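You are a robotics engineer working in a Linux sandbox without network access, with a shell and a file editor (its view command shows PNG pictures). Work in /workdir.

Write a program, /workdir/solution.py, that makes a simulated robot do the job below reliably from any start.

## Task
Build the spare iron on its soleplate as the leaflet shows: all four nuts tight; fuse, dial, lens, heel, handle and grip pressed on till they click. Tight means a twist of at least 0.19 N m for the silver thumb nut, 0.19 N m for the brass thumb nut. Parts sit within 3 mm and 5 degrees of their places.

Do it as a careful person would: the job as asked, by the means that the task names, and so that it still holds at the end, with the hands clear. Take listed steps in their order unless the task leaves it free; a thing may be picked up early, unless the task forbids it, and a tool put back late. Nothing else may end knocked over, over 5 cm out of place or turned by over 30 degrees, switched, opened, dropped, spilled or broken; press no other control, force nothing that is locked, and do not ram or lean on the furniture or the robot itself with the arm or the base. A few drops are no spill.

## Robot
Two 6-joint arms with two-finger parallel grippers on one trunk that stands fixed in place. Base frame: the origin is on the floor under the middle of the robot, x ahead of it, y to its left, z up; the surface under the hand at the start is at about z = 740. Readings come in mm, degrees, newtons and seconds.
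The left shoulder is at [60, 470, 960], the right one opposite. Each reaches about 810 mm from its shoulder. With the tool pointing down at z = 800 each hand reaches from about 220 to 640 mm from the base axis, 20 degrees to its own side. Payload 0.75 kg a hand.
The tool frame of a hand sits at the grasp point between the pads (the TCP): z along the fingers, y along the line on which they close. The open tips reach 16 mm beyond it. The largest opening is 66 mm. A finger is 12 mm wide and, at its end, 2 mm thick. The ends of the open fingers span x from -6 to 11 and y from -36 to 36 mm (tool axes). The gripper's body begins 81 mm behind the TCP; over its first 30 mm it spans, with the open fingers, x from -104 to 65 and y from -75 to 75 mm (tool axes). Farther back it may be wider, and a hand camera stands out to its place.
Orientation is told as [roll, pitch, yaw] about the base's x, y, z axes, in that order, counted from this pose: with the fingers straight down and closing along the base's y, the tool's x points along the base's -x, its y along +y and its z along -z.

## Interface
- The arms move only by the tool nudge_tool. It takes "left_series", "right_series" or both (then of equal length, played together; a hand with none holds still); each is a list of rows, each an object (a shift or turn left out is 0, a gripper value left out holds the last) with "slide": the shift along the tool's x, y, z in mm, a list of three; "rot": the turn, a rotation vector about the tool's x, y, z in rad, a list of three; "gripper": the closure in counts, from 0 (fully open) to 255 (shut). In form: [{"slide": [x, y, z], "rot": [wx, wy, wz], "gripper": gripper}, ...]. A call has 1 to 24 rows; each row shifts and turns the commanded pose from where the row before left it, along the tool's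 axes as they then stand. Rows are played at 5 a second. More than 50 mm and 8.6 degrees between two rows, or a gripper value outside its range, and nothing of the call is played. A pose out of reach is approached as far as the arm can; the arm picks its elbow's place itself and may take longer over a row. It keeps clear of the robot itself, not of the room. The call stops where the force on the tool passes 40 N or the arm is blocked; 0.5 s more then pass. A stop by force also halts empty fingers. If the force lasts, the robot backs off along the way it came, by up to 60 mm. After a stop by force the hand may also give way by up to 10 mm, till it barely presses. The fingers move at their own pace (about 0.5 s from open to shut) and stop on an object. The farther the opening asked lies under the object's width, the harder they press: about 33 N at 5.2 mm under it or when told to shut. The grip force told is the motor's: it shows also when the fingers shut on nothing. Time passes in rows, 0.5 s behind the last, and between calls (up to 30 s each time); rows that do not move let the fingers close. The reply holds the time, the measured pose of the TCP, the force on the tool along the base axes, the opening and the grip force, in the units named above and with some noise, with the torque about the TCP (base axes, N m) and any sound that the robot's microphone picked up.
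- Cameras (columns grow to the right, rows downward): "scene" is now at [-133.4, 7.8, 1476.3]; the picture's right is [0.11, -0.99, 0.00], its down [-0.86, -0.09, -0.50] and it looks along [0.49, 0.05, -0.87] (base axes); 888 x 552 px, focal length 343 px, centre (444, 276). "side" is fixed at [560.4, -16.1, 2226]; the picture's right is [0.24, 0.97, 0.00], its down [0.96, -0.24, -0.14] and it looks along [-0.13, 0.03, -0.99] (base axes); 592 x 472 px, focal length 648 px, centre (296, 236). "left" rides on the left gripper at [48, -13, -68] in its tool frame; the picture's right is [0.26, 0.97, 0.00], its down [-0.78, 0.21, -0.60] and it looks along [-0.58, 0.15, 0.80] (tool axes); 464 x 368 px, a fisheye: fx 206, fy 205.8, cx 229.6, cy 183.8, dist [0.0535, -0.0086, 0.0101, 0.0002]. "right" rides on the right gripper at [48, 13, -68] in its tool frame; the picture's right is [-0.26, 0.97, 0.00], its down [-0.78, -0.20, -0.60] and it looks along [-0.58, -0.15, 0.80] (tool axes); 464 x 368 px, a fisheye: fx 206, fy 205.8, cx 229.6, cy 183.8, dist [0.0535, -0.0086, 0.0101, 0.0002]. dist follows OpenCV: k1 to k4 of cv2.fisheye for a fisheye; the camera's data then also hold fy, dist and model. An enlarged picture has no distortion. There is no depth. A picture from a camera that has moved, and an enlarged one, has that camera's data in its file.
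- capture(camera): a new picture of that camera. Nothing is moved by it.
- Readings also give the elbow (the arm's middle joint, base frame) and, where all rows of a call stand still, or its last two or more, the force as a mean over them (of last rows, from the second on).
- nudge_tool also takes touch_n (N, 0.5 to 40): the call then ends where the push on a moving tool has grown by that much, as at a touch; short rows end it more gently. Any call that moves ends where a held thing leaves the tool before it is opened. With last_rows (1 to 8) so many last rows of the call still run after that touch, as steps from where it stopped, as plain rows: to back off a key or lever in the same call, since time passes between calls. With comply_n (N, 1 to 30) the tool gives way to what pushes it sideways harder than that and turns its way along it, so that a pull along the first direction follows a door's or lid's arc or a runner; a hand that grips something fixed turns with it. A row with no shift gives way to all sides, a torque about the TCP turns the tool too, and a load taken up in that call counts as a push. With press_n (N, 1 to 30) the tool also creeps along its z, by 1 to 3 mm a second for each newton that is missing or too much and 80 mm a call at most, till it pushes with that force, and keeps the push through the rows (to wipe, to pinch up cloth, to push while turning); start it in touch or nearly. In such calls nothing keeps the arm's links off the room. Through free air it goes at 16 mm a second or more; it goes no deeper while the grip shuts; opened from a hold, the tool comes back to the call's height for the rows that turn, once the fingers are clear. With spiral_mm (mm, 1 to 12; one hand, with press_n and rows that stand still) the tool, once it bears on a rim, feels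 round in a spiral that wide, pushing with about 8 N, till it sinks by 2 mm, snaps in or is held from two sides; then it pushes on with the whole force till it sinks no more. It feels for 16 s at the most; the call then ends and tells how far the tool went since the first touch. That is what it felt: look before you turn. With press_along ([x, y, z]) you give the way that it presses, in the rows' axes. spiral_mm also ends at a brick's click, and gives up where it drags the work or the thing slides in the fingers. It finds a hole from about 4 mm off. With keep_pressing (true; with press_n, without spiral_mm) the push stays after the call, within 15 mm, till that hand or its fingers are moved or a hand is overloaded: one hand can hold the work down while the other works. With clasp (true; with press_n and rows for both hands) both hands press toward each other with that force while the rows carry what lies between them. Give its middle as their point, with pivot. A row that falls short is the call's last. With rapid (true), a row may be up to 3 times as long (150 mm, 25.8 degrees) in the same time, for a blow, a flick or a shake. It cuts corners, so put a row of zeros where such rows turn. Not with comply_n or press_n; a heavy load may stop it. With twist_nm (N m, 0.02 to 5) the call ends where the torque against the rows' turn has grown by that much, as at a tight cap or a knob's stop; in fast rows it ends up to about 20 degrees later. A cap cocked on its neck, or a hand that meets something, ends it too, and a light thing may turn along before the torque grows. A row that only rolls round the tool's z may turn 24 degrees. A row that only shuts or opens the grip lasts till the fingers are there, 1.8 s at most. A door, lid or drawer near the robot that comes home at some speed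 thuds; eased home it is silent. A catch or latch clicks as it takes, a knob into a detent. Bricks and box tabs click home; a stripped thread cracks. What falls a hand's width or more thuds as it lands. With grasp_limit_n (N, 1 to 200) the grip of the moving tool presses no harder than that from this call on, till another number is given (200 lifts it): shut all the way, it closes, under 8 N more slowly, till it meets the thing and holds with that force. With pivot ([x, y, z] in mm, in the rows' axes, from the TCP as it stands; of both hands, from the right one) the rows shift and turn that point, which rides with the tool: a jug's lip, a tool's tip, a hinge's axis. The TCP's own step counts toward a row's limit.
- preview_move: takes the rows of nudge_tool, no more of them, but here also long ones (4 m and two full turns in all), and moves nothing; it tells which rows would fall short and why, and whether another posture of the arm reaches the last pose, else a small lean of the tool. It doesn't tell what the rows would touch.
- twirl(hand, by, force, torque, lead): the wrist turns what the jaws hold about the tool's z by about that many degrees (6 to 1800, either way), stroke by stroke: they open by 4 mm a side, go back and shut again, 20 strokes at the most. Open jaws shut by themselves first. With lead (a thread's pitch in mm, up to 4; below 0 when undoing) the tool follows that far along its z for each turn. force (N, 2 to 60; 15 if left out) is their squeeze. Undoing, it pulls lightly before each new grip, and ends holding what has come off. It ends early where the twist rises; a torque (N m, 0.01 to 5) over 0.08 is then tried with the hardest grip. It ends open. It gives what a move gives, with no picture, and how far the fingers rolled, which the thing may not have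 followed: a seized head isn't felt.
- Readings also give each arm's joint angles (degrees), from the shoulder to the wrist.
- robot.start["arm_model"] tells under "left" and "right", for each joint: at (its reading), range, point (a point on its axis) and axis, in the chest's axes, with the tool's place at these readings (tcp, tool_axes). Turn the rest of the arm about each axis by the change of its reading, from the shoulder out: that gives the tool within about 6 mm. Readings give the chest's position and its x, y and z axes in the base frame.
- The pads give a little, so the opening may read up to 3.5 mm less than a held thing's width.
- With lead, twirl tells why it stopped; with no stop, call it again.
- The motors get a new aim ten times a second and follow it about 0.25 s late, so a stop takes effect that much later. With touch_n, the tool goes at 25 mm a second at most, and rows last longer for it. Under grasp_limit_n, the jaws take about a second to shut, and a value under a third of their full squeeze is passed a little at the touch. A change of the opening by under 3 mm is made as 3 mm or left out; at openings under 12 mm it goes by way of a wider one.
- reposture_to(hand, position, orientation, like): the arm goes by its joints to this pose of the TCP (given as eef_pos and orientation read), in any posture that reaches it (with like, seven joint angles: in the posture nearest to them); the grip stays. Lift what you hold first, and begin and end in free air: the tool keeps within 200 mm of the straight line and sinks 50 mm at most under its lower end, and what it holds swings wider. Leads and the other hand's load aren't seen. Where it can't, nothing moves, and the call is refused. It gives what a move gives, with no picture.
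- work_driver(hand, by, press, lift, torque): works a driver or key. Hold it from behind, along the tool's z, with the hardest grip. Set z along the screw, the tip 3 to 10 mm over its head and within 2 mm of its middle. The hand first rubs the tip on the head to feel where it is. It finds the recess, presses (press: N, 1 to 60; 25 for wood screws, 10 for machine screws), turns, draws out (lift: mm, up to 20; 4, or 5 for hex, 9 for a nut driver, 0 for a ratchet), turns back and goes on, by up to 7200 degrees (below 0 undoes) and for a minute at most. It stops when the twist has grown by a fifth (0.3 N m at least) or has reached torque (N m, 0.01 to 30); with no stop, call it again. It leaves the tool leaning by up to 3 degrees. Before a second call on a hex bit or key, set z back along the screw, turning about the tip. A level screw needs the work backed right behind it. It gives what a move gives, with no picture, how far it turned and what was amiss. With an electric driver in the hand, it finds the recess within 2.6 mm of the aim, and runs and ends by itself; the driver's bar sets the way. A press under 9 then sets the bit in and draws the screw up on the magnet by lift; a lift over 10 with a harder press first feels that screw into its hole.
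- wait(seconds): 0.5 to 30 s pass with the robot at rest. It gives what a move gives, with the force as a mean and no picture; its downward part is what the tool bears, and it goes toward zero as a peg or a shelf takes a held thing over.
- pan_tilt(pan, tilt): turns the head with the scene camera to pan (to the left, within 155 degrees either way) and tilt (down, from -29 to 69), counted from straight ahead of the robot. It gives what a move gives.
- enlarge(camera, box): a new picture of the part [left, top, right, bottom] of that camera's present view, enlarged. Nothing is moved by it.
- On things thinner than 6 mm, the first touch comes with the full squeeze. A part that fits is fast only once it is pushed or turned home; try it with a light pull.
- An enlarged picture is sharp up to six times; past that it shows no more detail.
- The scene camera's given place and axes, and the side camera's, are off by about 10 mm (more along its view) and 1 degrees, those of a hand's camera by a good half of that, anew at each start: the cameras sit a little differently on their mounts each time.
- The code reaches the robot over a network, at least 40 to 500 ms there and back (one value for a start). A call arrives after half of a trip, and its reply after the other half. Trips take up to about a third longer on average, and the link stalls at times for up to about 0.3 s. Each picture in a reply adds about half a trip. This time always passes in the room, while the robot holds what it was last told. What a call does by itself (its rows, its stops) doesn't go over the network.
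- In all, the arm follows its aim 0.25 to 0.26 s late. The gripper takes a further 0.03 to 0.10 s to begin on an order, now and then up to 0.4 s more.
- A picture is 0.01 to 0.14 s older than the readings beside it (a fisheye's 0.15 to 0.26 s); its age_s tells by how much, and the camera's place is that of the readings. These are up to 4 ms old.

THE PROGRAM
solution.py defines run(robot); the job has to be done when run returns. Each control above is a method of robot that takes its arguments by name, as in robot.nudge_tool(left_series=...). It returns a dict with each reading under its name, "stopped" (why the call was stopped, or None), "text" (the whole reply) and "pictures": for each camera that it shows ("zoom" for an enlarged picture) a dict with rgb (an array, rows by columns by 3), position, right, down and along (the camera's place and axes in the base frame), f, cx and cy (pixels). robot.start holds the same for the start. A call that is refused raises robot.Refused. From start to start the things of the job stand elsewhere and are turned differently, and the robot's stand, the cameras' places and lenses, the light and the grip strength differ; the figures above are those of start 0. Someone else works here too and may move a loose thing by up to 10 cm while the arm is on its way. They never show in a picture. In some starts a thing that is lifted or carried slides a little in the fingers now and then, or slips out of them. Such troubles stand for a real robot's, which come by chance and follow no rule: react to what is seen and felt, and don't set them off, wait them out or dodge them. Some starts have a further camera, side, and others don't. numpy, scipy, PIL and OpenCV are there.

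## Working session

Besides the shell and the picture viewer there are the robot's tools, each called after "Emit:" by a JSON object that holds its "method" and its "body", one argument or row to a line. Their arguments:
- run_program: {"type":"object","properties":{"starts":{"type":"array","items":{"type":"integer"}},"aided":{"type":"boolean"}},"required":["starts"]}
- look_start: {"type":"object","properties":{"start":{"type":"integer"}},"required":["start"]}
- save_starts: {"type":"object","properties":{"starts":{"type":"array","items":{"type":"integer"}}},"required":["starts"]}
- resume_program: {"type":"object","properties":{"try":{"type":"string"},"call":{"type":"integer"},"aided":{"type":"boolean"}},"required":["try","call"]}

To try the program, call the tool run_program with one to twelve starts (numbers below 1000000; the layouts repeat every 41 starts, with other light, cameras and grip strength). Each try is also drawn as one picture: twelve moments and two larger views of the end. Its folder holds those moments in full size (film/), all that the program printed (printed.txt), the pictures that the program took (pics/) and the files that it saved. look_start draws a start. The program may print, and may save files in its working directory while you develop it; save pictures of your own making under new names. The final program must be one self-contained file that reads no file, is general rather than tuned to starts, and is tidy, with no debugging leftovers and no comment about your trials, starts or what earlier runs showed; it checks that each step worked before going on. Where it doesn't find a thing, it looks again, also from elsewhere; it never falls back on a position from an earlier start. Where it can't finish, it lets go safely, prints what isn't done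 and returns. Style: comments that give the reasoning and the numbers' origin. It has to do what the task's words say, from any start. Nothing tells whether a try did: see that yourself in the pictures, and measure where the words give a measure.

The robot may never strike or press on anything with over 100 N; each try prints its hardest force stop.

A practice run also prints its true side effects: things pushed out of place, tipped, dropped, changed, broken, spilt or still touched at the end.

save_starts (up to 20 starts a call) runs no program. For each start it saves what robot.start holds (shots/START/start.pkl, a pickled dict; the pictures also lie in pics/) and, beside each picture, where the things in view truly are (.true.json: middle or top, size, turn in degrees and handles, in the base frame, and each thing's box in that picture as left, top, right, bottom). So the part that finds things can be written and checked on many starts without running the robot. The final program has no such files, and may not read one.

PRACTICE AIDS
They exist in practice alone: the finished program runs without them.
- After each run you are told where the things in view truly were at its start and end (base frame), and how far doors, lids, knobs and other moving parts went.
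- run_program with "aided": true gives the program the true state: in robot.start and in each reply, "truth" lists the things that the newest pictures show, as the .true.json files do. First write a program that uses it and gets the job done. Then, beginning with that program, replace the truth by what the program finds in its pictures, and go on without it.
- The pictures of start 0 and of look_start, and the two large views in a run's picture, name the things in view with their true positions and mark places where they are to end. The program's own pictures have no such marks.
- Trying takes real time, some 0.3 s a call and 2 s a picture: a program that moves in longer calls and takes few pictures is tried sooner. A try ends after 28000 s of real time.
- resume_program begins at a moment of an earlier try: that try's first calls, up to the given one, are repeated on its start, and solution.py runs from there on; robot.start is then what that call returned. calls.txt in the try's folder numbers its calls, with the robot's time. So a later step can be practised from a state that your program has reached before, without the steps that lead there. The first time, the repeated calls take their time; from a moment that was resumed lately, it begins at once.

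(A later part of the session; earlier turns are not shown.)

Emit:
{"method": "run_program", "body": {
  "starts": [7,11,5,24,30,37,9,19,33,2,35,21],
  "aided": true
}}

```text
start 7: the program ran to its end; ended at 1053 s after 844 calls; force stops 0; side effects: none; picture: runs/026_start7/film.png
truly, at the start (base frame, mm): brown heating element middle [389.0, 505.0, 758.0], turned -87.0 degrees; white insulating plate middle [477.0, 511.0, 758.0], turned -87.0 degrees; black pressure plate middle [532.0, 537.0, 761.0], turned 99.0 degrees; white spacer middle [329.0, 396.0, 756.0], turned 101.0 degrees; white spacer middle [311.0, 310.0, 756.0], turned -81.0 degrees; blue thermostat middle [633.0, 513.0, 760.0], turned -177.0 degrees; white terminal block middle [568.0, 347.0, 758.0], turned -87.0 degrees; teal skirt middle [557.0, -125.0, 760.0], turned -90.0 degrees; cream hood middle [421.0, -123.0, 767.0], turned -90.0 degrees; silver thumb nut middle [399.0, 398.0, 753.0], turned 76.0 degrees; silver thumb nut middle [382.0, 336.0, 753.0], turned -87.0 degrees; red fuse middle [560.0, 396.0, 755.0], turned -132.0 degrees; brass thumb nut middle [322.0, -227.0, 753.0], turned -90.0 degrees; brass thumb nut middle [308.0, -284.0, 753.0], turned -14.0 degrees; heat dial middle [464.0, -297.0, 754.0], turned -1.0 degrees; orange lamp lens middle [417.0, -303.0, 754.0], turned -72.0 degrees
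truly, at the end (base frame, mm): brown heating element middle [480.0, 139.0, 768.0], turned -90.0 degrees; white insulating plate middle [480.0, 139.0, 772.0], turned -90.0 degrees; black pressure plate middle [480.0, 139.0, 781.0], turned -90.0 degrees; white spacer middle [329.0, 396.0, 756.0], turned 101.0 degrees; white spacer middle [311.0, 310.0, 756.0], turned -81.0 degrees; blue thermostat middle [480.0, 151.0, 802.0], turned 90.0 degrees; white terminal block middle [481.0, 222.0, 776.0], turned -90.0 degrees; teal skirt middle [479.0, 141.0, 772.0], turned -90.0 degrees; cream hood middle [480.0, 144.0, 804.0], turned -90.0 degrees; silver thumb nut middle [399.0, 398.0, 753.0], turned 76.0 degrees; silver thumb nut middle [382.0, 336.0, 753.0], turned -87.0 degrees; red fuse middle [481.0, 222.0, 787.0], turned -91.0 degrees; brass thumb nut middle [322.0, -227.0, 753.0], turned -90.0 degrees; brass thumb nut middle [308.0, -284.0, 753.0], turned -14.0 degrees; heat dial middle [480.0, 151.0, 821.0], turned -89.0 degrees; orange lamp lens middle [480.0, 78.0, 820.0], turned -160.0 degrees
eleme:42 insul:46 press:60 termi:34 therm:33 fuse:47 skirt:76 hood:48 heel:FAIL406 lens:42 dial:41 handl:59 grip:52 cpu 157 mem 341

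start 11: the program ran to its end; ended at 1105 s after 907 calls; force stops 0; side effects: none; picture: runs/026_start11/film.png
truly, at the start (base frame, mm): brown heating element middle [452.0, 249.0, 758.0], turned -90.0 degrees; white insulating plate middle [540.0, 249.0, 758.0], turned -90.0 degrees; black pressure plate middle [697.0, 288.0, 757.0], turned 7.0 degrees; white spacer middle [366.0, 387.0, 748.0], turned 91.0 degrees; white spacer middle [494.0, 33.0, 747.0], turned 2.0 degrees; blue thermostat middle [703.0, 166.0, 760.0], turned -107.0 degrees; white terminal block middle [575.0, 65.0, 758.0], turned 131.0 degrees; teal skirt middle [606.0, -385.0, 760.0], turned -90.0 degrees; cream hood middle [470.0, -382.0, 767.0], turned -90.0 degrees; silver thumb nut middle [324.0, 186.0, 745.0], turned 77.0 degrees; silver thumb nut middle [367.0, 94.0, 753.0], turned -89.0 degrees; red fuse middle [595.0, 290.0, 755.0], turned 158.0 degrees; brass thumb nut middle [358.0, -446.0, 753.0], turned -10.0 degrees; brass thumb nut middle [371.0, -544.0, 753.0], turned -90.0 degrees; heat dial middle [486.0, -532.0, 754.0], turned 10.0 degrees; orange lamp lens middle [412.0, -518.0, 754.0], turned -75.0 degrees
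truly, at the end (base frame, mm): brown heating element middle [529.0, -114.0, 768.0], turned -90.0 degrees; white insulating plate middle [530.0, -113.0, 772.0], turned -90.0 degrees; black pressure plate middle [529.0, -114.0, 781.0], turned -90.0 degrees; white spacer middle [366.0, 387.0, 748.0], turned 91.0 degrees; white spacer middle [494.0, 33.0, 747.0], turned 2.0 degrees; blue thermostat middle [528.0, -103.0, 802.0], turned -90.0 degrees; white terminal block middle [529.0, -30.0, 776.0], turned 91.0 degrees; teal skirt middle [530.0, -112.0, 772.0], turned -90.0 degrees; cream hood middle [528.0, -109.0, 804.0], turned -90.0 degrees; silver thumb nut middle [324.0, 186.0, 745.0], turned 77.0 degrees; silver thumb nut middle [367.0, 94.0, 753.0], turned -89.0 degrees; red fuse middle [529.0, -30.0, 787.0], turned 90.0 degrees; brass thumb nut middle [358.0, -446.0, 753.0], turned -10.0 degrees; brass thumb nut middle [371.0, -544.0, 753.0], turned -90.0 degrees; heat dial middle [528.0, -103.0, 821.0], turned -90.0 degrees; orange lamp lens middle [529.0, -174.0, 820.0], turned -90.0 degrees
eleme:69 insul:74 press:92 termi:40 therm:75 fuse:123 skirt:39 hood:48 heel:FAIL241 lens:43 dial:39 handl:62 grip:91 cpu 150 mem 338

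start 5: the program ran to its end; ended at 1370 s after 986 calls; force stops 0; side effects: none; picture: runs/026_start5/film.png
truly, at the start (base frame, mm): brown heating element middle [402.0, 399.0, 758.0], turned -90.0 degrees; white insulating plate middle [490.0, 399.0, 758.0], turned -90.0 degrees; black pressure plate middle [608.0, 412.0, 761.0], turned -99.0 degrees; white spacer middle [418.0, 278.0, 756.0], turned 176.0 degrees; white spacer middle [271.0, 234.0, 747.0], turned 88.0 degrees; blue thermostat middle [509.0, 263.0, 768.0], turned 2.0 degrees; white terminal block middle [558.0, 209.0, 758.0], turned -64.0 degrees; teal skirt middle [560.0, -228.0, 760.0], turned -90.0 degrees; cream hood middle [424.0, -225.0, 767.0], turned -90.0 degrees; silver thumb nut middle [273.0, 386.0, 745.0], turned 78.0 degrees; silver thumb nut middle [341.0, 249.0, 753.0], turned 52.0 degrees; red fuse middle [665.0, 292.0, 747.0], turned -74.0 degrees; brass thumb nut middle [307.0, -335.0, 753.0], turned -150.0 degrees; brass thumb nut middle [309.0, -419.0, 752.0], turned 119.0 degrees; heat dial middle [455.0, -370.0, 754.0], turned 135.0 degrees; orange lamp lens middle [374.0, -411.0, 754.0], turned -54.0 degrees
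truly, at the end (base frame, mm): brown heating element middle [480.0, 37.0, 768.0], turned -90.0 degrees; white insulating plate middle [479.0, 37.0, 772.0], turned -90.0 degrees; black pressure plate middle [479.0, 37.0, 781.0], turned -90.0 degrees; white spacer middle [418.0, 278.0, 756.0], turned 175.0 degrees; white spacer middle [271.0, 234.0, 747.0], turned 88.0 degrees; blue thermostat middle [479.0, 48.0, 802.0], turned 90.0 degrees; white terminal block middle [479.0, 121.0, 776.0], turned -89.0 degrees; teal skirt middle [479.0, 39.0, 772.0], turned -90.0 degrees; cream hood middle [480.0, 43.0, 804.0], turned -90.0 degrees; silver thumb nut middle [273.0, 386.0, 745.0], turned 78.0 degrees; silver thumb nut middle [341.0, 249.0, 753.0], turned 51.0 degrees; red fuse middle [479.0, 121.0, 787.0], turned -89.0 degrees; brass thumb nut middle [307.0, -335.0, 753.0], turned -150.0 degrees; brass thumb nut middle [309.0, -419.0, 752.0], turned 119.0 degrees; heat dial middle [479.0, 48.0, 821.0], turned -90.0 degrees; orange lamp lens middle [481.0, -23.0, 820.0], turned -136.0 degrees
eleme:53 insul:48 press:79 termi:46 therm:49 fuse:137 skirt:71 hood:68 heel:259 lens:48 dial:52 handl:86 grip:298 cpu 69 mem 332

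start 24: the program ran to its end; ended at 1572 s after 947 calls; force stops 0; side effects: none; picture: runs/026_start24/film.png
truly, at the start (base frame, mm): brown heating element middle [452.0, 349.0, 758.0], turned -90.0 degrees; white insulating plate middle [540.0, 349.0, 758.0], turned -90.0 degrees; black pressure plate middle [603.0, 432.0, 755.0], turned -41.0 degrees; white spacer middle [330.0, 258.0, 747.0], turned 75.0 degrees; white spacer middle [454.0, 176.0, 756.0], turned 104.0 degrees; blue thermostat middle [624.0, 287.0, 768.0], turned -30.0 degrees; white terminal block middle [657.0, 169.0, 758.0], turned 23.0 degrees; teal skirt middle [610.0, -278.0, 760.0], turned -90.0 degrees; cream hood middle [474.0, -275.0, 767.0], turned -90.0 degrees; silver thumb nut middle [349.0, 206.0, 753.0], turned -123.0 degrees; silver thumb nut middle [341.0, 156.0, 752.0], turned -71.0 degrees; red fuse middle [544.0, 211.0, 755.0], turned -144.0 degrees; brass thumb nut middle [375.0, -380.0, 753.0], turned -90.0 degrees; brass thumb nut middle [337.0, -463.0, 750.0], turned 63.0 degrees; heat dial middle [498.0, -425.0, 754.0], turned -23.0 degrees; orange lamp lens middle [600.0, -498.0, 747.0], turned 174.0 degrees
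truly, at the end (base frame, mm): brown heating element middle [530.0, -13.0, 768.0], turned -90.0 degrees; white insulating plate middle [530.0, -14.0, 772.0], turned -90.0 degrees; black pressure plate middle [530.0, -14.0, 781.0], turned -90.0 degrees; white spacer middle [330.0, 258.0, 747.0], turned 75.0 degrees; white spacer middle [454.0, 176.0, 756.0], turned 104.0 degrees; blue thermostat middle [529.0, -3.0, 802.0], turned -90.0 degrees; white terminal block middle [531.0, 71.0, 776.0], turned -90.0 degrees; teal skirt middle [531.0, -11.0, 772.0], turned -90.0 degrees; cream hood middle [530.0, -9.0, 804.0], turned -91.0 degrees; silver thumb nut middle [349.0, 206.0, 753.0], turned -123.0 degrees; silver thumb nut middle [340.0, 156.0, 752.0], turned -72.0 degrees; red fuse middle [531.0, 71.0, 787.0], turned 88.0 degrees; brass thumb nut middle [375.0, -380.0, 753.0], turned -90.0 degrees; brass thumb nut middle [337.0, -463.0, 750.0], turned 64.0 degrees; heat dial middle [529.0, -3.0, 821.0], turned -90.0 degrees; orange lamp lens middle [529.0, -75.0, 820.0], turned 58.0 degrees
Stopped Late()
eleme:49 insul:45 press:61 termi:53 therm:84 fuse:124 skirt:65 hood:60 heel:137 lens:135 dial:52 handl:FAIL617 cpu 241 mem 332

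start 30: the program ran to its end; ended at 1207 s after 1010 calls; force stops 1, the hardest at 40 N; side effects: none; picture: runs/026_start30/film.png
truly, at the start (base frame, mm): brown heating element middle [395.0, 451.0, 758.0], turned -89.0 degrees; white insulating plate middle [483.0, 453.0, 758.0], turned -89.0 degrees; black pressure plate middle [548.0, 510.0, 760.0], turned 121.0 degrees; white spacer middle [440.0, 343.0, 756.0], turned -89.0 degrees; white spacer middle [341.0, 232.0, 747.0], turned 4.0 degrees; blue thermostat middle [491.0, 320.0, 768.0], turned -84.0 degrees; white terminal block middle [600.0, 235.0, 749.0], turned -81.0 degrees; teal skirt middle [562.0, -173.0, 760.0], turned -91.0 degrees; cream hood middle [426.0, -169.0, 767.0], turned -91.0 degrees; silver thumb nut middle [348.0, 334.0, 753.0], turned -45.0 degrees; silver thumb nut middle [286.0, 255.0, 751.0], turned 37.0 degrees; red fuse middle [634.0, 347.0, 751.0], turned -126.0 degrees; brass thumb nut middle [304.0, -269.0, 753.0], turned 106.0 degrees; brass thumb nut middle [286.0, -353.0, 750.0], turned -19.0 degrees; heat dial middle [470.0, -324.0, 754.0], turned -91.0 degrees; orange lamp lens middle [428.0, -345.0, 754.0], turned -136.0 degrees
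truly, at the end (base frame, mm): brown heating element middle [479.0, 88.0, 768.0], turned -91.0 degrees; white insulating plate middle [480.0, 89.0, 772.0], turned -90.0 degrees; black pressure plate middle [479.0, 88.0, 781.0], turned -90.0 degrees; white spacer middle [440.0, 343.0, 756.0], turned -89.0 degrees; white spacer middle [341.0, 232.0, 747.0], turned 4.0 degrees; blue thermostat middle [478.0, 99.0, 802.0], turned -90.0 degrees; white terminal block middle [480.0, 171.0, 776.0], turned -91.0 degrees; teal skirt middle [479.0, 90.0, 772.0], turned -91.0 degrees; cream hood middle [479.0, 93.0, 804.0], turned -90.0 degrees; silver thumb nut middle [348.0, 334.0, 753.0], turned -45.0 degrees; silver thumb nut middle [286.0, 255.0, 751.0], turned 37.0 degrees; red fuse middle [480.0, 171.0, 787.0], turned 90.0 degrees; brass thumb nut middle [304.0, -269.0, 753.0], turned 106.0 degrees; brass thumb nut middle [286.0, -353.0, 750.0], turned -19.0 degrees; heat dial middle [478.0, 99.0, 821.0], turned -89.0 degrees; orange lamp lens middle [479.0, 28.0, 820.0], turned 167.0 degrees
eleme:51 insul:52 press:67 termi:106 therm:34 fuse:55 skirt:89 hood:100 heel:361 lens:44 dial:40 handl:82 grip:52 cpu 76 mem 336

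start 37: the program ran to its end; ended at 1557 s after 1021 calls; force stops 1, the hardest at 40 N; side effects: none; picture: runs/026_start37/film.png
truly, at the start (base frame, mm): brown heating element middle [452.0, 348.0, 758.0], turned -90.0 degrees; white insulating plate middle [539.0, 348.0, 758.0], turned -90.0 degrees; black pressure plate middle [634.0, 386.0, 763.0], turned -167.0 degrees; white spacer middle [489.0, 460.0, 747.0], turned -179.0 degrees; white spacer middle [536.0, 146.0, 756.0], turned 45.0 degrees; blue thermostat middle [602.0, 226.0, 768.0], turned -150.0 degrees; white terminal block middle [635.0, 125.0, 749.0], turned 94.0 degrees; teal skirt middle [610.0, -278.0, 760.0], turned -90.0 degrees; cream hood middle [474.0, -275.0, 767.0], turned -90.0 degrees; silver thumb nut middle [508.0, 248.0, 753.0], turned -118.0 degrees; silver thumb nut middle [397.0, 201.0, 753.0], turned -179.0 degrees; red fuse middle [744.0, 298.0, 747.0], turned 127.0 degrees; brass thumb nut middle [375.0, -380.0, 753.0], turned -90.0 degrees; brass thumb nut middle [351.0, -337.0, 753.0], turned -105.0 degrees; heat dial middle [518.0, -452.0, 754.0], turned -114.0 degrees; orange lamp lens middle [597.0, -490.0, 747.0], turned -159.0 degrees
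truly, at the end (base frame, mm): brown heating element middle [531.0, -13.0, 768.0], turned -90.0 degrees; white insulating plate middle [530.0, -14.0, 772.0], turned -91.0 degrees; black pressure plate middle [531.0, -14.0, 781.0], turned -90.0 degrees; white spacer middle [489.0, 460.0, 747.0], turned -179.0 degrees; white spacer middle [536.0, 146.0, 756.0], turned 45.0 degrees; blue thermostat middle [531.0, -3.0, 802.0], turned -90.0 degrees; white terminal block middle [530.0, 71.0, 776.0], turned -90.0 degrees; teal skirt middle [530.0, -12.0, 772.0], turned -91.0 degrees; cream hood middle [530.0, -10.0, 804.0], turned -92.0 degrees; silver thumb nut middle [508.0, 248.0, 753.0], turned -118.0 degrees; silver thumb nut middle [397.0, 201.0, 753.0], turned -179.0 degrees; red fuse middle [530.0, 71.0, 787.0], turned 90.0 degrees; brass thumb nut middle [375.0, -380.0, 753.0], turned -90.0 degrees; brass thumb nut middle [351.0, -337.0, 753.0], turned -105.0 degrees; heat dial middle [518.0, -452.0, 754.0], turned -114.0 degrees; orange lamp lens middle [518.0, -57.0, 821.0], turned -170.0 degrees
Stopped Late()
eleme:56 insul:61 press:106 termi:103 therm:63 fuse:146 skirt:49 hood:60 heel:147 lens:FAIL684 cpu 114 mem 332

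start 9: the program ran to its end; ended at 1559 s after 1122 calls; force stops 1, the hardest at 40 N; side effects: none; picture: runs/026_start9/film.png
truly, at the start (base frame, mm): brown heating element middle [452.0, 349.0, 758.0], turned -90.0 degrees; white insulating plate middle [540.0, 349.0, 758.0], turned -90.0 degrees; black pressure plate middle [646.0, 462.0, 753.0], turned 60.0 degrees; white spacer middle [504.0, 245.0, 756.0], turned -33.0 degrees; white spacer middle [540.0, 162.0, 756.0], turned -122.0 degrees; blue thermostat middle [689.0, 252.0, 765.0], turned 67.0 degrees; white terminal block middle [611.0, 192.0, 758.0], turned -67.0 degrees; teal skirt middle [610.0, -278.0, 760.0], turned -90.0 degrees; cream hood middle [474.0, -275.0, 767.0], turned -90.0 degrees; silver thumb nut middle [322.0, 361.0, 745.0], turned 81.0 degrees; silver thumb nut middle [383.0, 205.0, 753.0], turned 167.0 degrees; red fuse middle [695.0, 311.0, 747.0], turned -159.0 degrees; brass thumb nut middle [358.0, -361.0, 753.0], turned -99.0 degrees; brass thumb nut middle [375.0, -437.0, 753.0], turned -90.0 degrees; heat dial middle [479.0, -471.0, 752.0], turned 162.0 degrees; orange lamp lens middle [478.0, -408.0, 754.0], turned 119.0 degrees
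truly, at the end (base frame, mm): brown heating element middle [529.0, -12.0, 768.0], turned -91.0 degrees; white insulating plate middle [528.0, -12.0, 772.0], turned -90.0 degrees; black pressure plate middle [529.0, -12.0, 781.0], turned -90.0 degrees; white spacer middle [504.0, 245.0, 756.0], turned -33.0 degrees; white spacer middle [540.0, 162.0, 756.0], turned -122.0 degrees; blue thermostat middle [529.0, 0.0, 802.0], turned 89.0 degrees; white terminal block middle [529.0, 72.0, 776.0], turned -90.0 degrees; teal skirt middle [529.0, -9.0, 772.0], turned -90.0 degrees; cream hood middle [528.0, -8.0, 804.0], turned -90.0 degrees; silver thumb nut middle [322.0, 361.0, 745.0], turned 81.0 degrees; silver thumb nut middle [383.0, 205.0, 753.0], turned 167.0 degrees; red fuse middle [529.0, 72.0, 787.0], turned -89.0 degrees; brass thumb nut middle [358.0, -361.0, 753.0], turned -100.0 degrees; brass thumb nut middle [375.0, -437.0, 753.0], turned -90.0 degrees; heat dial middle [479.0, -471.0, 752.0], turned 161.0 degrees; orange lamp lens middle [533.0, -61.0, 821.0], turned -3.0 degrees
Stopped Late()
eleme:52 insul:41 press:72 termi:104 therm:40 fuse:89 skirt:51 hood:54 heel:129 lens:FAIL848 cpu 144 mem 332

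start 19: the program ran to its end; ended at 1092 s after 999 calls; force stops 1, the hardest at 40 N; side effects: none; picture: runs/026_start19/film.png
truly, at the start (base frame, mm): brown heating element middle [402.0, 299.0, 758.0], turned -90.0 degrees; white insulating plate middle [490.0, 299.0, 758.0], turned -90.0 degrees; black pressure plate middle [659.0, 329.0, 751.0], turned -66.0 degrees; white spacer middle [327.0, 199.0, 756.0], turned 89.0 degrees; white spacer middle [437.0, 148.0, 756.0], turned -60.0 degrees; blue thermostat middle [524.0, 410.0, 764.0], turned -94.0 degrees; white terminal block middle [604.0, 111.0, 758.0], turned -42.0 degrees; teal skirt middle [560.0, -328.0, 760.0], turned -90.0 degrees; cream hood middle [424.0, -325.0, 767.0], turned -90.0 degrees; silver thumb nut middle [287.0, 187.0, 750.0], turned -47.0 degrees; silver thumb nut middle [355.0, 112.0, 753.0], turned 151.0 degrees; red fuse middle [555.0, 201.0, 755.0], turned -71.0 degrees; brass thumb nut middle [287.0, -439.0, 750.0], turned -71.0 degrees; brass thumb nut middle [316.0, -519.0, 752.0], turned -135.0 degrees; heat dial middle [495.0, -500.0, 754.0], turned 34.0 degrees; orange lamp lens middle [399.0, -502.0, 754.0], turned 48.0 degrees
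truly, at the end (base frame, mm): brown heating element middle [480.0, -62.0, 768.0], turned -89.0 degrees; white insulating plate middle [480.0, -62.0, 772.0], turned -89.0 degrees; black pressure plate middle [480.0, -61.0, 781.0], turned -89.0 degrees; white spacer middle [327.0, 199.0, 756.0], turned 88.0 degrees; white spacer middle [437.0, 148.0, 756.0], turned -60.0 degrees; blue thermostat middle [480.0, -50.0, 802.0], turned 91.0 degrees; white terminal block middle [478.0, 22.0, 776.0], turned -90.0 degrees; teal skirt middle [479.0, -61.0, 772.0], turned -90.0 degrees; cream hood middle [479.0, -57.0, 804.0], turned -89.0 degrees; silver thumb nut middle [287.0, 187.0, 750.0], turned -47.0 degrees; silver thumb nut middle [355.0, 112.0, 753.0], turned 151.0 degrees; red fuse middle [478.0, 22.0, 787.0], turned -90.0 degrees; brass thumb nut middle [287.0, -438.0, 750.0], turned -71.0 degrees; brass thumb nut middle [315.0, -519.0, 752.0], turned -135.0 degrees; heat dial middle [480.0, -50.0, 821.0], turned -90.0 degrees; orange lamp lens middle [480.0, -122.0, 820.0], turned 95.0 degrees
eleme:38 insul:44 press:126 termi:41 therm:39 fuse:51 skirt:329 hood:45 heel:119 lens:40 dial:38 handl:49 grip:64 cpu 51 mem 332

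start 33: the program ran to its end; ended at 1080 s after 853 calls; force stops 4, the hardest at 40 N; side effects: none; picture: runs/026_start33/film.png
truly, at the start (base frame, mm): brown heating element middle [452.0, 349.0, 758.0], turned -90.0 degrees; white insulating plate middle [540.0, 349.0, 758.0], turned -90.0 degrees; black pressure plate middle [579.0, 448.0, 755.0], turned -57.0 degrees; white spacer middle [493.0, 459.0, 747.0], turned 170.0 degrees; white spacer middle [367.0, 203.0, 756.0], turned -95.0 degrees; blue thermostat middle [706.0, 276.0, 760.0], turned 170.0 degrees; white terminal block middle [622.0, 180.0, 758.0], turned -90.0 degrees; teal skirt middle [610.0, -278.0, 760.0], turned -90.0 degrees; cream hood middle [474.0, -275.0, 767.0], turned -90.0 degrees; silver thumb nut middle [322.0, 243.0, 745.0], turned -142.0 degrees; silver thumb nut middle [537.0, 181.0, 753.0], turned 169.0 degrees; red fuse middle [691.0, 418.0, 747.0], turned -177.0 degrees; brass thumb nut middle [375.0, -380.0, 753.0], turned -90.0 degrees; brass thumb nut middle [375.0, -437.0, 753.0], turned -90.0 degrees; heat dial middle [520.0, -430.0, 754.0], turned -90.0 degrees; orange lamp lens middle [465.0, -490.0, 746.0], turned 44.0 degrees
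truly, at the end (base frame, mm): brown heating element middle [529.0, -12.0, 768.0], turned -90.0 degrees; white insulating plate middle [528.0, -12.0, 772.0], turned -90.0 degrees; black pressure plate middle [528.0, -12.0, 781.0], turned -90.0 degrees; white spacer middle [493.0, 459.0, 747.0], turned 170.0 degrees; white spacer middle [367.0, 203.0, 756.0], turned -95.0 degrees; blue thermostat middle [528.0, -1.0, 802.0], turned 90.0 degrees; white terminal block middle [529.0, 72.0, 776.0], turned -90.0 degrees; teal skirt middle [529.0, -8.0, 772.0], turned -90.0 degrees; cream hood middle [528.0, -6.0, 804.0], turned -90.0 degrees; silver thumb nut middle [322.0, 243.0, 745.0], turned -142.0 degrees; silver thumb nut middle [537.0, 181.0, 753.0], turned 170.0 degrees; red fuse middle [529.0, 72.0, 787.0], turned -90.0 degrees; brass thumb nut middle [375.0, -380.0, 753.0], turned -90.0 degrees; brass thumb nut middle [375.0, -437.0, 753.0], turned -90.0 degrees; heat dial middle [528.0, -1.0, 821.0], turned -90.0 degrees; orange lamp lens middle [528.0, -72.0, 820.0], turned 105.0 degrees
eleme:48 insul:37 press:60 termi:82 therm:38 fuse:74 skirt:49 hood:52 heel:127 lens:80 dial:42 handl:55 grip:261 cpu 46 mem 332

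start 2: the program ran to its end; ended at 1495 s after 961 calls; force stops 1, the hardest at 40 N; side effects: none; picture: runs/026_start2/film.png
truly, at the start (base frame, mm): brown heating element middle [452.0, 349.0, 758.0], turned -90.0 degrees; white insulating plate middle [540.0, 349.0, 758.0], turned -90.0 degrees; black pressure plate middle [725.0, 379.0, 747.0], turned 80.0 degrees; white spacer middle [478.0, 218.0, 756.0], turned -111.0 degrees; white spacer middle [377.0, 151.0, 756.0], turned 100.0 degrees; blue thermostat middle [607.0, 282.0, 768.0], turned -72.0 degrees; white terminal block middle [647.0, 188.0, 758.0], turned -94.0 degrees; teal skirt middle [610.0, -278.0, 760.0], turned -90.0 degrees; cream hood middle [474.0, -275.0, 767.0], turned -90.0 degrees; silver thumb nut middle [435.0, 240.0, 753.0], turned -90.0 degrees; silver thumb nut middle [491.0, 142.0, 752.0], turned -177.0 degrees; red fuse middle [616.0, 474.0, 747.0], turned -123.0 degrees; brass thumb nut middle [375.0, -380.0, 753.0], turned -90.0 degrees; brass thumb nut middle [353.0, -424.0, 753.0], turned 132.0 degrees; heat dial middle [538.0, -419.0, 754.0], turned 97.0 degrees; orange lamp lens middle [448.0, -463.0, 754.0], turned -87.0 degrees
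truly, at the end (base frame, mm): brown heating element middle [531.0, -12.0, 768.0], turned -91.0 degrees; white insulating plate middle [530.0, -12.0, 772.0], turned -91.0 degrees; black pressure plate middle [531.0, -12.0, 781.0], turned -90.0 degrees; white spacer middle [530.0, -41.0, 801.0], turned 118.0 degrees; white spacer middle [532.0, 39.0, 801.0], turned 8.0 degrees; blue thermostat middle [605.0, 283.0, 768.0], turned -72.0 degrees; white terminal block middle [646.0, 190.0, 758.0], turned -94.0 degrees; teal skirt middle [530.0, -11.0, 772.0], turned -91.0 degrees; cream hood middle [531.0, -7.0, 804.0], turned -89.0 degrees; silver thumb nut middle [531.0, 39.0, 787.0], turned -157.0 degrees; silver thumb nut middle [530.0, -41.0, 787.0], turned 92.0 degrees; red fuse middle [616.0, 474.0, 747.0], turned -123.0 degrees; brass thumb nut middle [530.0, -41.0, 819.0], turned -91.0 degrees; brass thumb nut middle [531.0, 39.0, 819.0], turned -133.0 degrees; heat dial middle [538.0, -419.0, 754.0], turned 97.0 degrees; orange lamp lens middle [447.0, -462.0, 754.0], turned -87.0 degrees
eleme:41 insul:34 press:120 silve:227 silve:269 space:49 space:38 skirt:51 hood:42 brass:235 brass:326 cpu 56 mem 332

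start 35: the program ran to its end; ended at 1559 s after 975 calls; force stops 1, the hardest at 40 N; side effects: none; picture: runs/026_start35/film.png
truly, at the start (base frame, mm): brown heating element middle [502.0, 449.0, 758.0], turned -90.0 degrees; white insulating plate middle [590.0, 449.0, 758.0], turned -90.0 degrees; black pressure plate middle [666.0, 553.0, 754.0], turned -79.0 degrees; white spacer middle [506.0, 320.0, 756.0], turned 4.0 degrees; white spacer middle [558.0, 261.0, 756.0], turned 154.0 degrees; blue thermostat middle [656.0, 326.0, 768.0], turned 81.0 degrees; white terminal block middle [651.0, 271.0, 758.0], turned 133.0 degrees; teal skirt middle [660.0, -178.0, 760.0], turned -90.0 degrees; cream hood middle [524.0, -175.0, 767.0], turned -90.0 degrees; silver thumb nut middle [397.0, 334.0, 753.0], turned -137.0 degrees; silver thumb nut middle [456.0, 295.0, 753.0], turned 136.0 degrees; red fuse middle [644.0, 415.0, 755.0], turned 158.0 degrees; brass thumb nut middle [425.0, -280.0, 753.0], turned -90.0 degrees; brass thumb nut middle [425.0, -337.0, 753.0], turned -90.0 degrees; heat dial middle [570.0, -330.0, 754.0], turned -90.0 degrees; orange lamp lens middle [474.0, -329.0, 754.0], turned -6.0 degrees
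truly, at the end (base frame, mm): brown heating element middle [578.0, 92.0, 768.0], turned -91.0 degrees; white insulating plate middle [577.0, 92.0, 772.0], turned -91.0 degrees; black pressure plate middle [578.0, 93.0, 781.0], turned -90.0 degrees; white spacer middle [578.0, 144.0, 801.0], turned 121.0 degrees; white spacer middle [578.0, 65.0, 801.0], turned 53.0 degrees; blue thermostat middle [656.0, 326.0, 768.0], turned 81.0 degrees; white terminal block middle [651.0, 271.0, 758.0], turned 133.0 degrees; teal skirt middle [578.0, 94.0, 772.0], turned -90.0 degrees; cream hood middle [578.0, 98.0, 804.0], turned -90.0 degrees; silver thumb nut middle [578.0, 64.0, 787.0], turned -42.0 degrees; silver thumb nut middle [579.0, 144.0, 787.0], turned -12.0 degrees; red fuse middle [644.0, 415.0, 755.0], turned 158.0 degrees; brass thumb nut middle [579.0, 144.0, 819.0], turned -39.0 degrees; brass thumb nut middle [578.0, 64.0, 820.0], turned 12.0 degrees; heat dial middle [570.0, -330.0, 754.0], turned -90.0 degrees; orange lamp lens middle [474.0, -329.0, 754.0], turned -6.0 degrees
Stopped Late()
eleme:46 insul:30 press:47 silve:247 silve:238 space:32 space:42 skirt:88 hood:85 brass:423 brass:FAIL206 cpu 63 mem 332

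start 21: the program ran to its end; ended at 1503 s after 832 calls; force stops 0; side effects: none; picture: runs/026_start21/film.png
truly, at the start (base frame, mm): brown heating element middle [434.0, 350.0, 758.0], turned -92.0 degrees; white insulating plate middle [522.0, 347.0, 758.0], turned -92.0 degrees; black pressure plate middle [723.0, 296.0, 747.0], turned -102.0 degrees; white spacer middle [361.0, 252.0, 756.0], turned 154.0 degrees; white spacer middle [342.0, 141.0, 748.0], turned 54.0 degrees; blue thermostat middle [617.0, 348.0, 768.0], turned 139.0 degrees; white terminal block middle [598.0, 176.0, 758.0], turned -92.0 degrees; teal skirt middle [610.0, -278.0, 760.0], turned -90.0 degrees; cream hood middle [474.0, -275.0, 767.0], turned -90.0 degrees; silver thumb nut middle [442.0, 223.0, 753.0], turned -45.0 degrees; silver thumb nut middle [382.0, 167.0, 753.0], turned 95.0 degrees; red fuse middle [629.0, 394.0, 755.0], turned -91.0 degrees; brass thumb nut middle [375.0, -380.0, 753.0], turned -90.0 degrees; brass thumb nut middle [375.0, -437.0, 753.0], turned -90.0 degrees; heat dial middle [491.0, -474.0, 752.0], turned 135.0 degrees; orange lamp lens middle [420.0, -457.0, 754.0], turned -143.0 degrees
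truly, at the end (base frame, mm): brown heating element middle [528.0, -10.0, 768.0], turned -90.0 degrees; white insulating plate middle [528.0, -10.0, 772.0], turned -90.0 degrees; black pressure plate middle [528.0, -9.0, 781.0], turned -89.0 degrees; white spacer middle [528.0, -38.0, 801.0], turned 27.0 degrees; white spacer middle [528.0, 42.0, 801.0], turned 76.0 degrees; blue thermostat middle [618.0, 346.0, 768.0], turned 139.0 degrees; white terminal block middle [600.0, 173.0, 758.0], turned -91.0 degrees; teal skirt middle [528.0, -8.0, 772.0], turned -90.0 degrees; cream hood middle [528.0, -5.0, 804.0], turned -89.0 degrees; silver thumb nut middle [528.0, 41.0, 787.0], turned -86.0 degrees; silver thumb nut middle [528.0, -39.0, 787.0], turned -99.0 degrees; red fuse middle [629.0, 391.0, 755.0], turned -91.0 degrees; brass thumb nut middle [528.0, -39.0, 819.0], turned 4.0 degrees; brass thumb nut middle [528.0, 41.0, 819.0], turned 11.0 degrees; heat dial middle [492.0, -474.0, 751.0], turned 134.0 degrees; orange lamp lens middle [422.0, -457.0, 754.0], turned -143.0 degrees
eleme:44 insul:40 press:65 silve:302 silve:258 space:42 space:41 skirt:66 hood:47 brass:280 brass:239 cpu 49 mem 338
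```

```bash
cd /workdir; for s in 7 11 5 24 30 37 9 19 33 2 35 21; do echo "== $s"; grep -E "TROUBLE|FAILED|CRASH|shove|make way|found by" runs/026_start$s/notes.txt | cut -c1-130 | head -14; done
```

```text
== 7
#414 t459 r shove heel [296.8 249.   15.2] [271.4 223.1  18.2] [ 1.  -0.1  0. ] 66
#422 t474 r shoved heel [-0.9 -2.8 -4.5]
#424 t477 r TROUBLE heel no hand can get at the heel
#437 t497 r shove heel [319.3 256.5  15.7] [303.5 230.4  25.3] [1.  0.1 0. ] 6
#445 t514 r shoved heel [ 0.6 -1.9 -3.6]
#447 t517 r TROUBLE heel no hand can get at the heel
#460 t536 r shove heel [354.7 268.9  16.3] [318.2 266.5  46.1] [ 1. -0.  0.] 80
#471 t555 r shoved heel [ 0.5 -2.2 -3.9]
#473 t558 r TROUBLE heel no hand can get at the heel
#485 t575 r shove heel [383.8 281.7  16. ] [399.9 307.6  76. ] [-0. -1.  0.] 26
#492 t590 r shoved heel [ 1.9 -1.1 -4.5]
#494 t592 r TROUBLE heel no hand can get at the heel
#506 t611 r shove heel [382.4 281.5  15.5] [398.5 307.7  76. ] [-0. -1.  0.] 26
#514 t626 r shoved heel [ 0.7 -0.3 -4.2]
== 11
#540 t630 r TROUBLE heel no hand can get at the heel
#552 t650 r shove heel [301.3 274.1  16. ] [334.6 253.5  17.4] [-0.8 -0.6  0. ] 108
#560 t666 r shoved heel [ 0.1 -1.3 -4.5]
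#562 t669 r TROUBLE heel no hand can get at the heel
#574 t684 r TROUBLE heel no hand can get at the heel
#586 t704 r TROUBLE heel no hand can get at the heel
#598 t723 r TROUBLE heel no hand can get at the heel
#610 t742 r TROUBLE heel no hand can get at the heel
#622 t761 r TROUBLE heel no hand can get at the heel
#634 t781 r TROUBLE heel no hand can get at the heel
#646 t800 r TROUBLE heel no hand can get at the heel
#658 t820 r TROUBLE heel no hand can get at the heel
#670 t840 r TROUBLE heel no hand can get at the heel
#682 t859 r TROUBLE heel no hand can get at the heel
== 5
#272 t393 l TROUBLE fuse the fuse is not where it was
#494 t716 l TROUBLE heel the heel has slid in the fingers
#882 t1228 l TROUBLE grip the grip does not go on
== 24
#204 t298 l TROUBLE thermostat the thermostat has slid in the fingers
#206 t304 l TROUBLE thermostat the part slipped out of the fingers
#274 t395 l TROUBLE fuse the fuse is not held so that it can be put on
#686 t960 r TROUBLE handle the part slipped out of the fingers
#698 t983 r found by hand handle [165.2 -54.4  36.8] [0.2 0.3 0.9]
#720 t1033 r TROUBLE handle the handle is not where it was
#741 t1083 r found by hand handle [184.2 -21.3  48.6] [-0.1  0.3  0.9]
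#757 t1114 r TROUBLE handle the handle is not where it was
#778 t1163 r found by hand handle [183.9 -21.5  48.6] [-0.1  0.3  0.9]
#794 t1194 r TROUBLE handle the handle is not where it was
#842 t1309 l found by hand handle [131.3 -69.8  42.7] [-0.1  0.2  1. ]
#860 t1355 r TROUBLE handle the handle is not where it was
== 30
#555 t690 l TROUBLE heel something is in the way of the fingers at the heel
#587 t724 l TROUBLE heel something is in the way of the fingers at the heel
#619 t759 l TROUBLE heel something is in the way of the fingers at the heel
#651 t794 l TROUBLE heel something is in the way of the fingers at the heel
#683 t829 l TROUBLE heel something is in the way of the fingers at the heel
#715 t865 l TROUBLE heel something is in the way of the fingers at the heel
== 37
#338 t497 l shove fuse [-307.7  217.1    5.5] [-295.7  213.3    6. ] [-1.  -0.3  0. ] 6
#346 t516 l shoved fuse [ 3.2 -1.3 -1.9]
#348 t519 l TROUBLE fuse no hand can get at the fuse
#659 t962 r TROUBLE lens the lens is not on its place
#732 t1071 r TROUBLE lens the lens is not on its place
#803 t1232 r found by hand lens [412.3 114.2  14.8] [-1.  0.  0.]
#830 t1285 r TROUBLE lens the lens is not where it was
== 9
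#183 t258 l TROUBLE terminal block the terminal block is not where it was
#601 t780 r TROUBLE lens the lens is not on its place
#673 t926 r found by hand lens [397.7  84.2  50.8] [-1.  0.  0.]
#685 t947 r shove lens [410.   89.4  45.3] [416.4  93.9  69. ] [-0.7 -0.7  0. ] 0
#694 t966 r shoved lens [1.1 1.1 0.1]
#696 t969 r TROUBLE lens no hand can get at the lens
#900 t1234 r TROUBLE lens the lens is nowhere to be seen
#1008 t1370 r found by hand lens [432.9  66.6  47.8] [-1.   0.   0.1]
#1027 t1416 r shove lens [424.4  74.6  38. ] [422.9  81.7  69. ] [ 0.1 -1.   0. ] 0
#1036 t1435 r shoved lens [-0.3  0.6 -0.4]
#1038 t1438 r TROUBLE lens no hand can get at the lens
== 19
#411 t484 r TROUBLE skirt the skirt has slid in the fingers
== 33
== 2
#123 t148 l TROUBLE pressure plate the fingers did not shut on the pressure plate
#338 t502 l TROUBLE silver nut the part slipped out of the fingers
== 35
#216 t292 l TROUBLE silver nut the hand was stopped while turning (stopped in row 16 (left hand): the force on the tool passed its
#724 t1048 l TROUBLE brass nut the brass nut is not held so that it can be put on
== 21
#174 t241 l TROUBLE silver nut the silver nut is not held so that it can be put on
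#642 t1046 l TROUBLE brass nut the fingers do not get down round the brass nut
```

```bash
cd /workdir; for s in 37 9; do echo "== $s"; awk '/STEP lens/{p=1} p' runs/026_start$s/notes.txt | grep -v -E " sight | neighbour | draw | hoist0 " | cut -c1-150 | head -60; done
```

```text
== 37
#593 t865 l STEP lens 
#593 t865 l route lens 1.1 1 4 False
#598 t876 r examine lens [68] sup 0.00 n0 step [0. 0. 0.] [0. 0. 0.]
#598 t876 r trial lens [69] sup 0.00 n0 step [0. 0. 0.] [0. 0. 0.]
#603 t888 r examine lens [70] sup 0.46 n164 step [-0.7 -1.3 -0. ] [ 0.  -0.2 -3.1]
#603 t888 r route lens 1.1 1 4 False
#607 t892 r examine lens [71] sup 0.46 n164 step [-0.2  0.7  0.1] [-0.1 -0.1  3.2]
#616 t904 r grasp lens -0.1 [ 0.4  0.1 -0.1] 36.0 [ -19.    48.7   86.2   64.6   50.4 -123. ]
#617 t906 r width lens 15.2 14
#618 t907 r hoist  0.0 [ 0.5 -1.1 -3.1] 477.7 538.4 None
#619 t907 r hold lens [72] sup 0.46 n107 step [-1.1  0.4 -1.6] [-3.6 -6.9 -1.9]
#624 t916 r hold lens [73] sup 0.50 n163 step [-0.2  0.2  0.3] [0.3 0.7 0. ]
#624 t916 r guide lens [74] sup 0.73 n368 step [-0.1  0.1 -0.4] [-0.  -0.  -0.2]
#629 t923 r entry lens 2.8 6.5 [-0.5 -0.7  2.8] 0.0
#631 t925 r seat lens 2.2 0.0 [-1.   1.2  2.2]
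#632 t926 r push  12 [-0.9  1.1  2. ] [-7.9  8.2  8.2] None False
#633 t927 r push  20 [ 0.3 -0.3  2.2] [-10.5  10.7  10.8] None False
#634 t928 r push  28 [ 0.9 -1.   2.1] [-10.3  10.3  15.3] None False
#635 t929 r push  36 [ 1.5 -2.8  1.5] [-11.4  10.   19.8] None False
#636 t930 r push  44 [ 1.9 -3.3  1.3] [-13.1  11.9  21.1] None False
#637 t932 r push  52 [ 6.7 -7.2 -5.6] [-10.5   8.6  26.4] None False
#643 t938 r examine lens [75] sup 0.03 n138 step [ 0.3  0.  -0.1] [-0.  0.  0.]
#647 t944 r examine lens [76] sup 0.01 n136 step [ 0.2 -0.4 -0.4] [-0. -0. -0.]
#651 t950 r examine lens [77] sup 0.03 n158 step [-0.1 -0.2 -0.2] [ 0. -0.  0.]
#655 t957 r examine lens [78] sup 0.03 n149 step [0.4 0.6 1.7] [-0.  0.  0.]
#659 t962 r examine lens [79] sup 0.01 n150 step [ 0.1 -0.3 -0.5] [ 0.  0. -0.]
#659 t962 r TROUBLE lens the lens is not on its place
#673 t0 - survey  [] [] [ 0.  -0.2] [0.  0.1]
#673 t0 - route lens 5.2 1 44 [223.5 -60.   14.7]
#678 t994 r examine lens [80] sup 0.27 n278 step [-2.8  0.2 -0.3] [0.7 1.2 5.8]
#678 t994 r trial lens [81] sup 0.43 n129 step [-0.   0.   0.1] [ 0.2  0.1 -0.2]
#678 t994 r route lens 0.0 1 12 False
#683 t1004 r examine lens [82] sup 0.46 n151 step [1.  1.9 0. ] [-0.1  0.1 -0.5]
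#689 t1013 r grasp lens -0.1 [-1.3  0.4 -0.1] 36.0 [40.  47.6 74.6 10.8 61.1 36.2]
#690 t1014 r width lens 15.2 14
#691 t1016 r hoist  0.0 [ 0.3  0.4 -0.9] 516.9 506.0 None
#692 t1016 r hold lens [83] sup 0.43 n113 step [-0.1  3.2  0.4] [1.6 0.7 0.1]
#696 t1022 r hold lens [84] sup 0.46 n171 step [ 0.4 -0.2 -1.2] [ 0.1 -2.3 -0. ]
#696 t1022 r guide lens [85] sup 0.74 n437 step [ 0.1 -0.  -0.2] [-0.1 -0.  -0.6]
#699 t1027 r entry lens 2.4 6.5 [ 1.5 -0.7  2.4] 0.0
#700 t1028 r seat lens 0.2 0.0 [0.3 0.3 0.2]
#701 t1030 r push  12 [-0.2  1.  -0.3] [-8.4 11.8 13.2] None False
#702 t1031 r push  20 [ 0.1  0.7 -0.4] [-3.6  3.2 12.1] None False
#703 t1032 r push  28 [ 0.2  0.4 -0.3] [ 1.6 -5.3 12.4] None False
#704 t1033 r push  36 [ 0.9 -1.2 -2.6] [-10.6  15.3  20.2] None False
#705 t1034 r push  44 [ 1.  -1.1 -3. ] [-15.1  19.6  24.5] None False
#706 t1035 r push  52 [ 1.1 -1.1 -3.2] [-16.   20.1  30.6] None False
#707 t1036 r push  60 [ 1.4 -1.2 -3.1] [-9.6 12.4 29.4] None False
#709 t1038 r push  68 [ 1.6 -1.8 -1.7] [ 5.6 -7.1 -0.9] stopped in row 1 (right hand): the force on the tool passed its limit at 40 N (the readings ar
#715 t1044 r examine lens [86] sup 0.04 n90 step [ 0.9 -0.8  1. ] [-0. -0.  0.]
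#720 t1054 r examine lens [87] sup 0.06 n124 step [-0.6 -0.8  1.2] [ 0. -0.  0.]
#724 t1059 r examine lens [88] sup 0.04 n118 step [ 0.5 -0.1 -0.8] [ 0.  0. -0.]
#728 t1066 r examine lens [89] sup 0.04 n113 step [-0.4 -0.8 -2.1] [ 0. -0.  0.]
#732 t1071 r examine lens [90] sup 0.03 n104 step [1.  1.9 0.6] [ 0. -0.  0.]
#732 t1071 r TROUBLE lens the lens is not on its place
#746 t0 - survey  [] ['lens'] [ 0.  -0.2] [-0.  0.]
#803 t1232 r found by hand lens [412.3 114.2  14.8] [-1.  0.  0.]
#803 t1232 r route lens 7.6 1 70 [223.5 -60.   14.7]
#808 t1248 r examine lens [91] sup 0.16 n204 step [ -6.1 -13.4   9.3] [ 0.  -1.8  9.3]
#808 t1248 r trial lens [92] sup 0.31 n76 step [ 0.  0. -0.] [-1.1 -0.8  0.1]
== 9
#540 t701 l STEP lens 
#540 t701 l route lens 0.1 1 17 False
#546 t713 r examine lens [69] sup 0.66 n151 step [ 0.2 -0.5 -0.1] [-0.1 -0.8 -0.6]
#552 t720 r grasp lens -0.9 [-0.1 -0.2 -0.9] 36.0 [ 4.8 35.7 97.1  8.1 52.9 49.2]
#553 t722 r width lens 12.6 14
#554 t723 r hoist  0.0 [ 0.7 -0.3 -0.2] 443.2 425.7 None
#555 t723 r hold lens [70] sup 0.75 n94 step [0.8 1.  1.1] [-1.5  1.7 -0.1]
#559 t728 r hold lens [71] sup 0.55 n147 step [ 0.2 -0.3 -0.2] [ 1.1 -0.7 -0.1]
#559 t728 r guide lens [72] sup 0.65 n433 step [-1.6 -0.7 -0.4] [-0.1  0.   0.5]
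#568 t738 r entry lens 3.3 6.5 [-0.7  0.5  3.3] 0.0
#570 t739 r seat lens 3.4 0.0 [-0.9  0.7  3.4]
#571 t740 r push  12 [-1.   0.9  3.3] [-6.2  8.7  9.8] None False
#572 t741 r push  20 [-0.8  0.8  3.3] [-5.   5.7 13.1] None False
#573 t742 r push  28 [ 0.7 -0.4  3.4] [-2.6  2.5 14.5] None False
#574 t743 r push  36 [ 0.7 -0.4  3. ] [-11.9  13.3  22.3] None False
#575 t744 r push  44 [ 0.9 -0.7  1.1] [-14.2  16.3  22.7] None False
#576 t745 r push  52 [ 1.2 -1.2 -0.1] [-10.8  12.   25.4] None False
#578 t747 r push  60 [ 1.8 -1.3  1.6] [  9.9 -12.4  -1.8] stopped in row 1 (right hand): the force on the tool passed its limit at 40 N (the readings 
#584 t752 r examine lens [73] sup 0.06 n153 step [-0.7 -0.5 -0.4] [-0.3  0.2  0. ]
#589 t765 r examine lens [74] sup 0.31 n170 step [1.  5.  1.2] [-0.6 -0.1  0.1]
#593 t769 r examine lens [75] sup 0.32 n175 step [-5.3 -1.6  6.7] [ 0.1 -0.1  0.2]
#597 t775 r examine lens [76] sup 0.11 n168 step [1.9 0.6 1.7] [ 0.  -0.4  0. ]
#601 t780 r examine lens [77] sup 0.30 n167 step [1.1 3.9 1.1] [-0.1  0.2  0.2]
#601 t780 r TROUBLE lens the lens is not on its place
#614 t0 - survey  [] ['lens'] [-0.1 -0. ] [0.4 0.4]
#673 t926 r found by hand lens [397.7  84.2  50.8] [-1.  0.  0.]
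#673 t926 r route lens 5.8 1 42 [ 333.9 -112.2   14.7]
#677 t933 r examine lens [78] sup 0.14 n278 step [ 4.6 -3.3  4.8] [-1.3 -1.2 -3.1]
#677 t933 r trial lens [79] sup 0.31 n192 step [ 0.  -0.1 -0. ] [-0.5 -0.6  3.3]
#681 t941 r examine lens [80] sup 0.00 n0 step [0. 0. 0.] [0. 0. 0.]
#681 t941 r trial lens [81] sup 0.00 n0 step [0. 0. 0.] [0. 0. 0.]
#681 t941 r route lens 5.8 1 42 [ 333.9 -112.2   14.7]
#685 t947 r examine lens [82] sup 0.37 n48 step [12.3  4.6 -5.8] [-0.3 -1.6 12.1]
#685 t947 r trial lens [83] sup 0.45 n152 step [-0.  -0.  -0.1] [0. 0. 0.]
#685 t947 r route lens 
#685 t947 r shove lens [410.   89.4  45.3] [416.4  93.9  69. ] [-0.7 -0.7  0. ] 0
#694 t966 r shoved lens [1.1 1.1 0.1]
#696 t969 r TROUBLE lens no hand can get at the lens
#709 t0 - survey  [] ['lens'] [-0.   0.1] [0.4 0.4]
#813 t0 - survey  [] ['lens'] [0.  0.1] [0.4 0.4]
#900 t1234 r TROUBLE lens the lens is nowhere to be seen
#913 t0 - survey  [] [] [0.  0.1] [0.3 0.5]
#925 t0 - survey  [] ['lens'] [0.  0.1] [0.3 0.5]
#1008 t1370 r found by hand lens [432.9  66.6  47.8] [-1.   0.   0.1]
#1008 t1370 r route lens 2.7 1 3 False
#1012 t1378 r examine lens [84] sup 0.20 n291 step [  5.4  13.3 -15.9] [1.1 0.2 4.2]
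#1012 t1378 r trial lens [85] sup 0.03 n73 step [-0.7  0.2  0. ] [-0.6 -0.  -0.1]
#1016 t1386 r examine lens [86] sup 0.62 n23 step [-1.6 10.7 -7.9] [ 1.2 -0.1  0. ]
#1016 t1386 r route lens 7.6 1 44 [ 333.5 -110.    14.7]
#1022 t1403 r examine lens [87] sup 0.00 n0 step [0. 0. 0.] [0. 0. 0.]
#1022 t1403 r trial lens [88] sup 0.15 n78 step [-0.2  0.1 -0. ] [-0.1 -1.  -0.8]
#1026 t1410 r examine lens [89] sup 0.49 n196 step [-6.8 -2.6 -1.7] [-0.3 -3.7  0.6]
#1027 t1416 r route lens 
#1027 t1416 r shove lens [424.4  74.6  38. ] [422.9  81.7  69. ] [ 0.1 -1.   0. ] 0
#1036 t1435 r shoved lens [-0.3  0.6 -0.4]
#1038 t1438 r TROUBLE lens no hand can get at the lens
#1051 t0 - survey  [] ['lens'] [0.  0.1] [0.3 0.5]
#1120 t1549 l STOP  Late()
```

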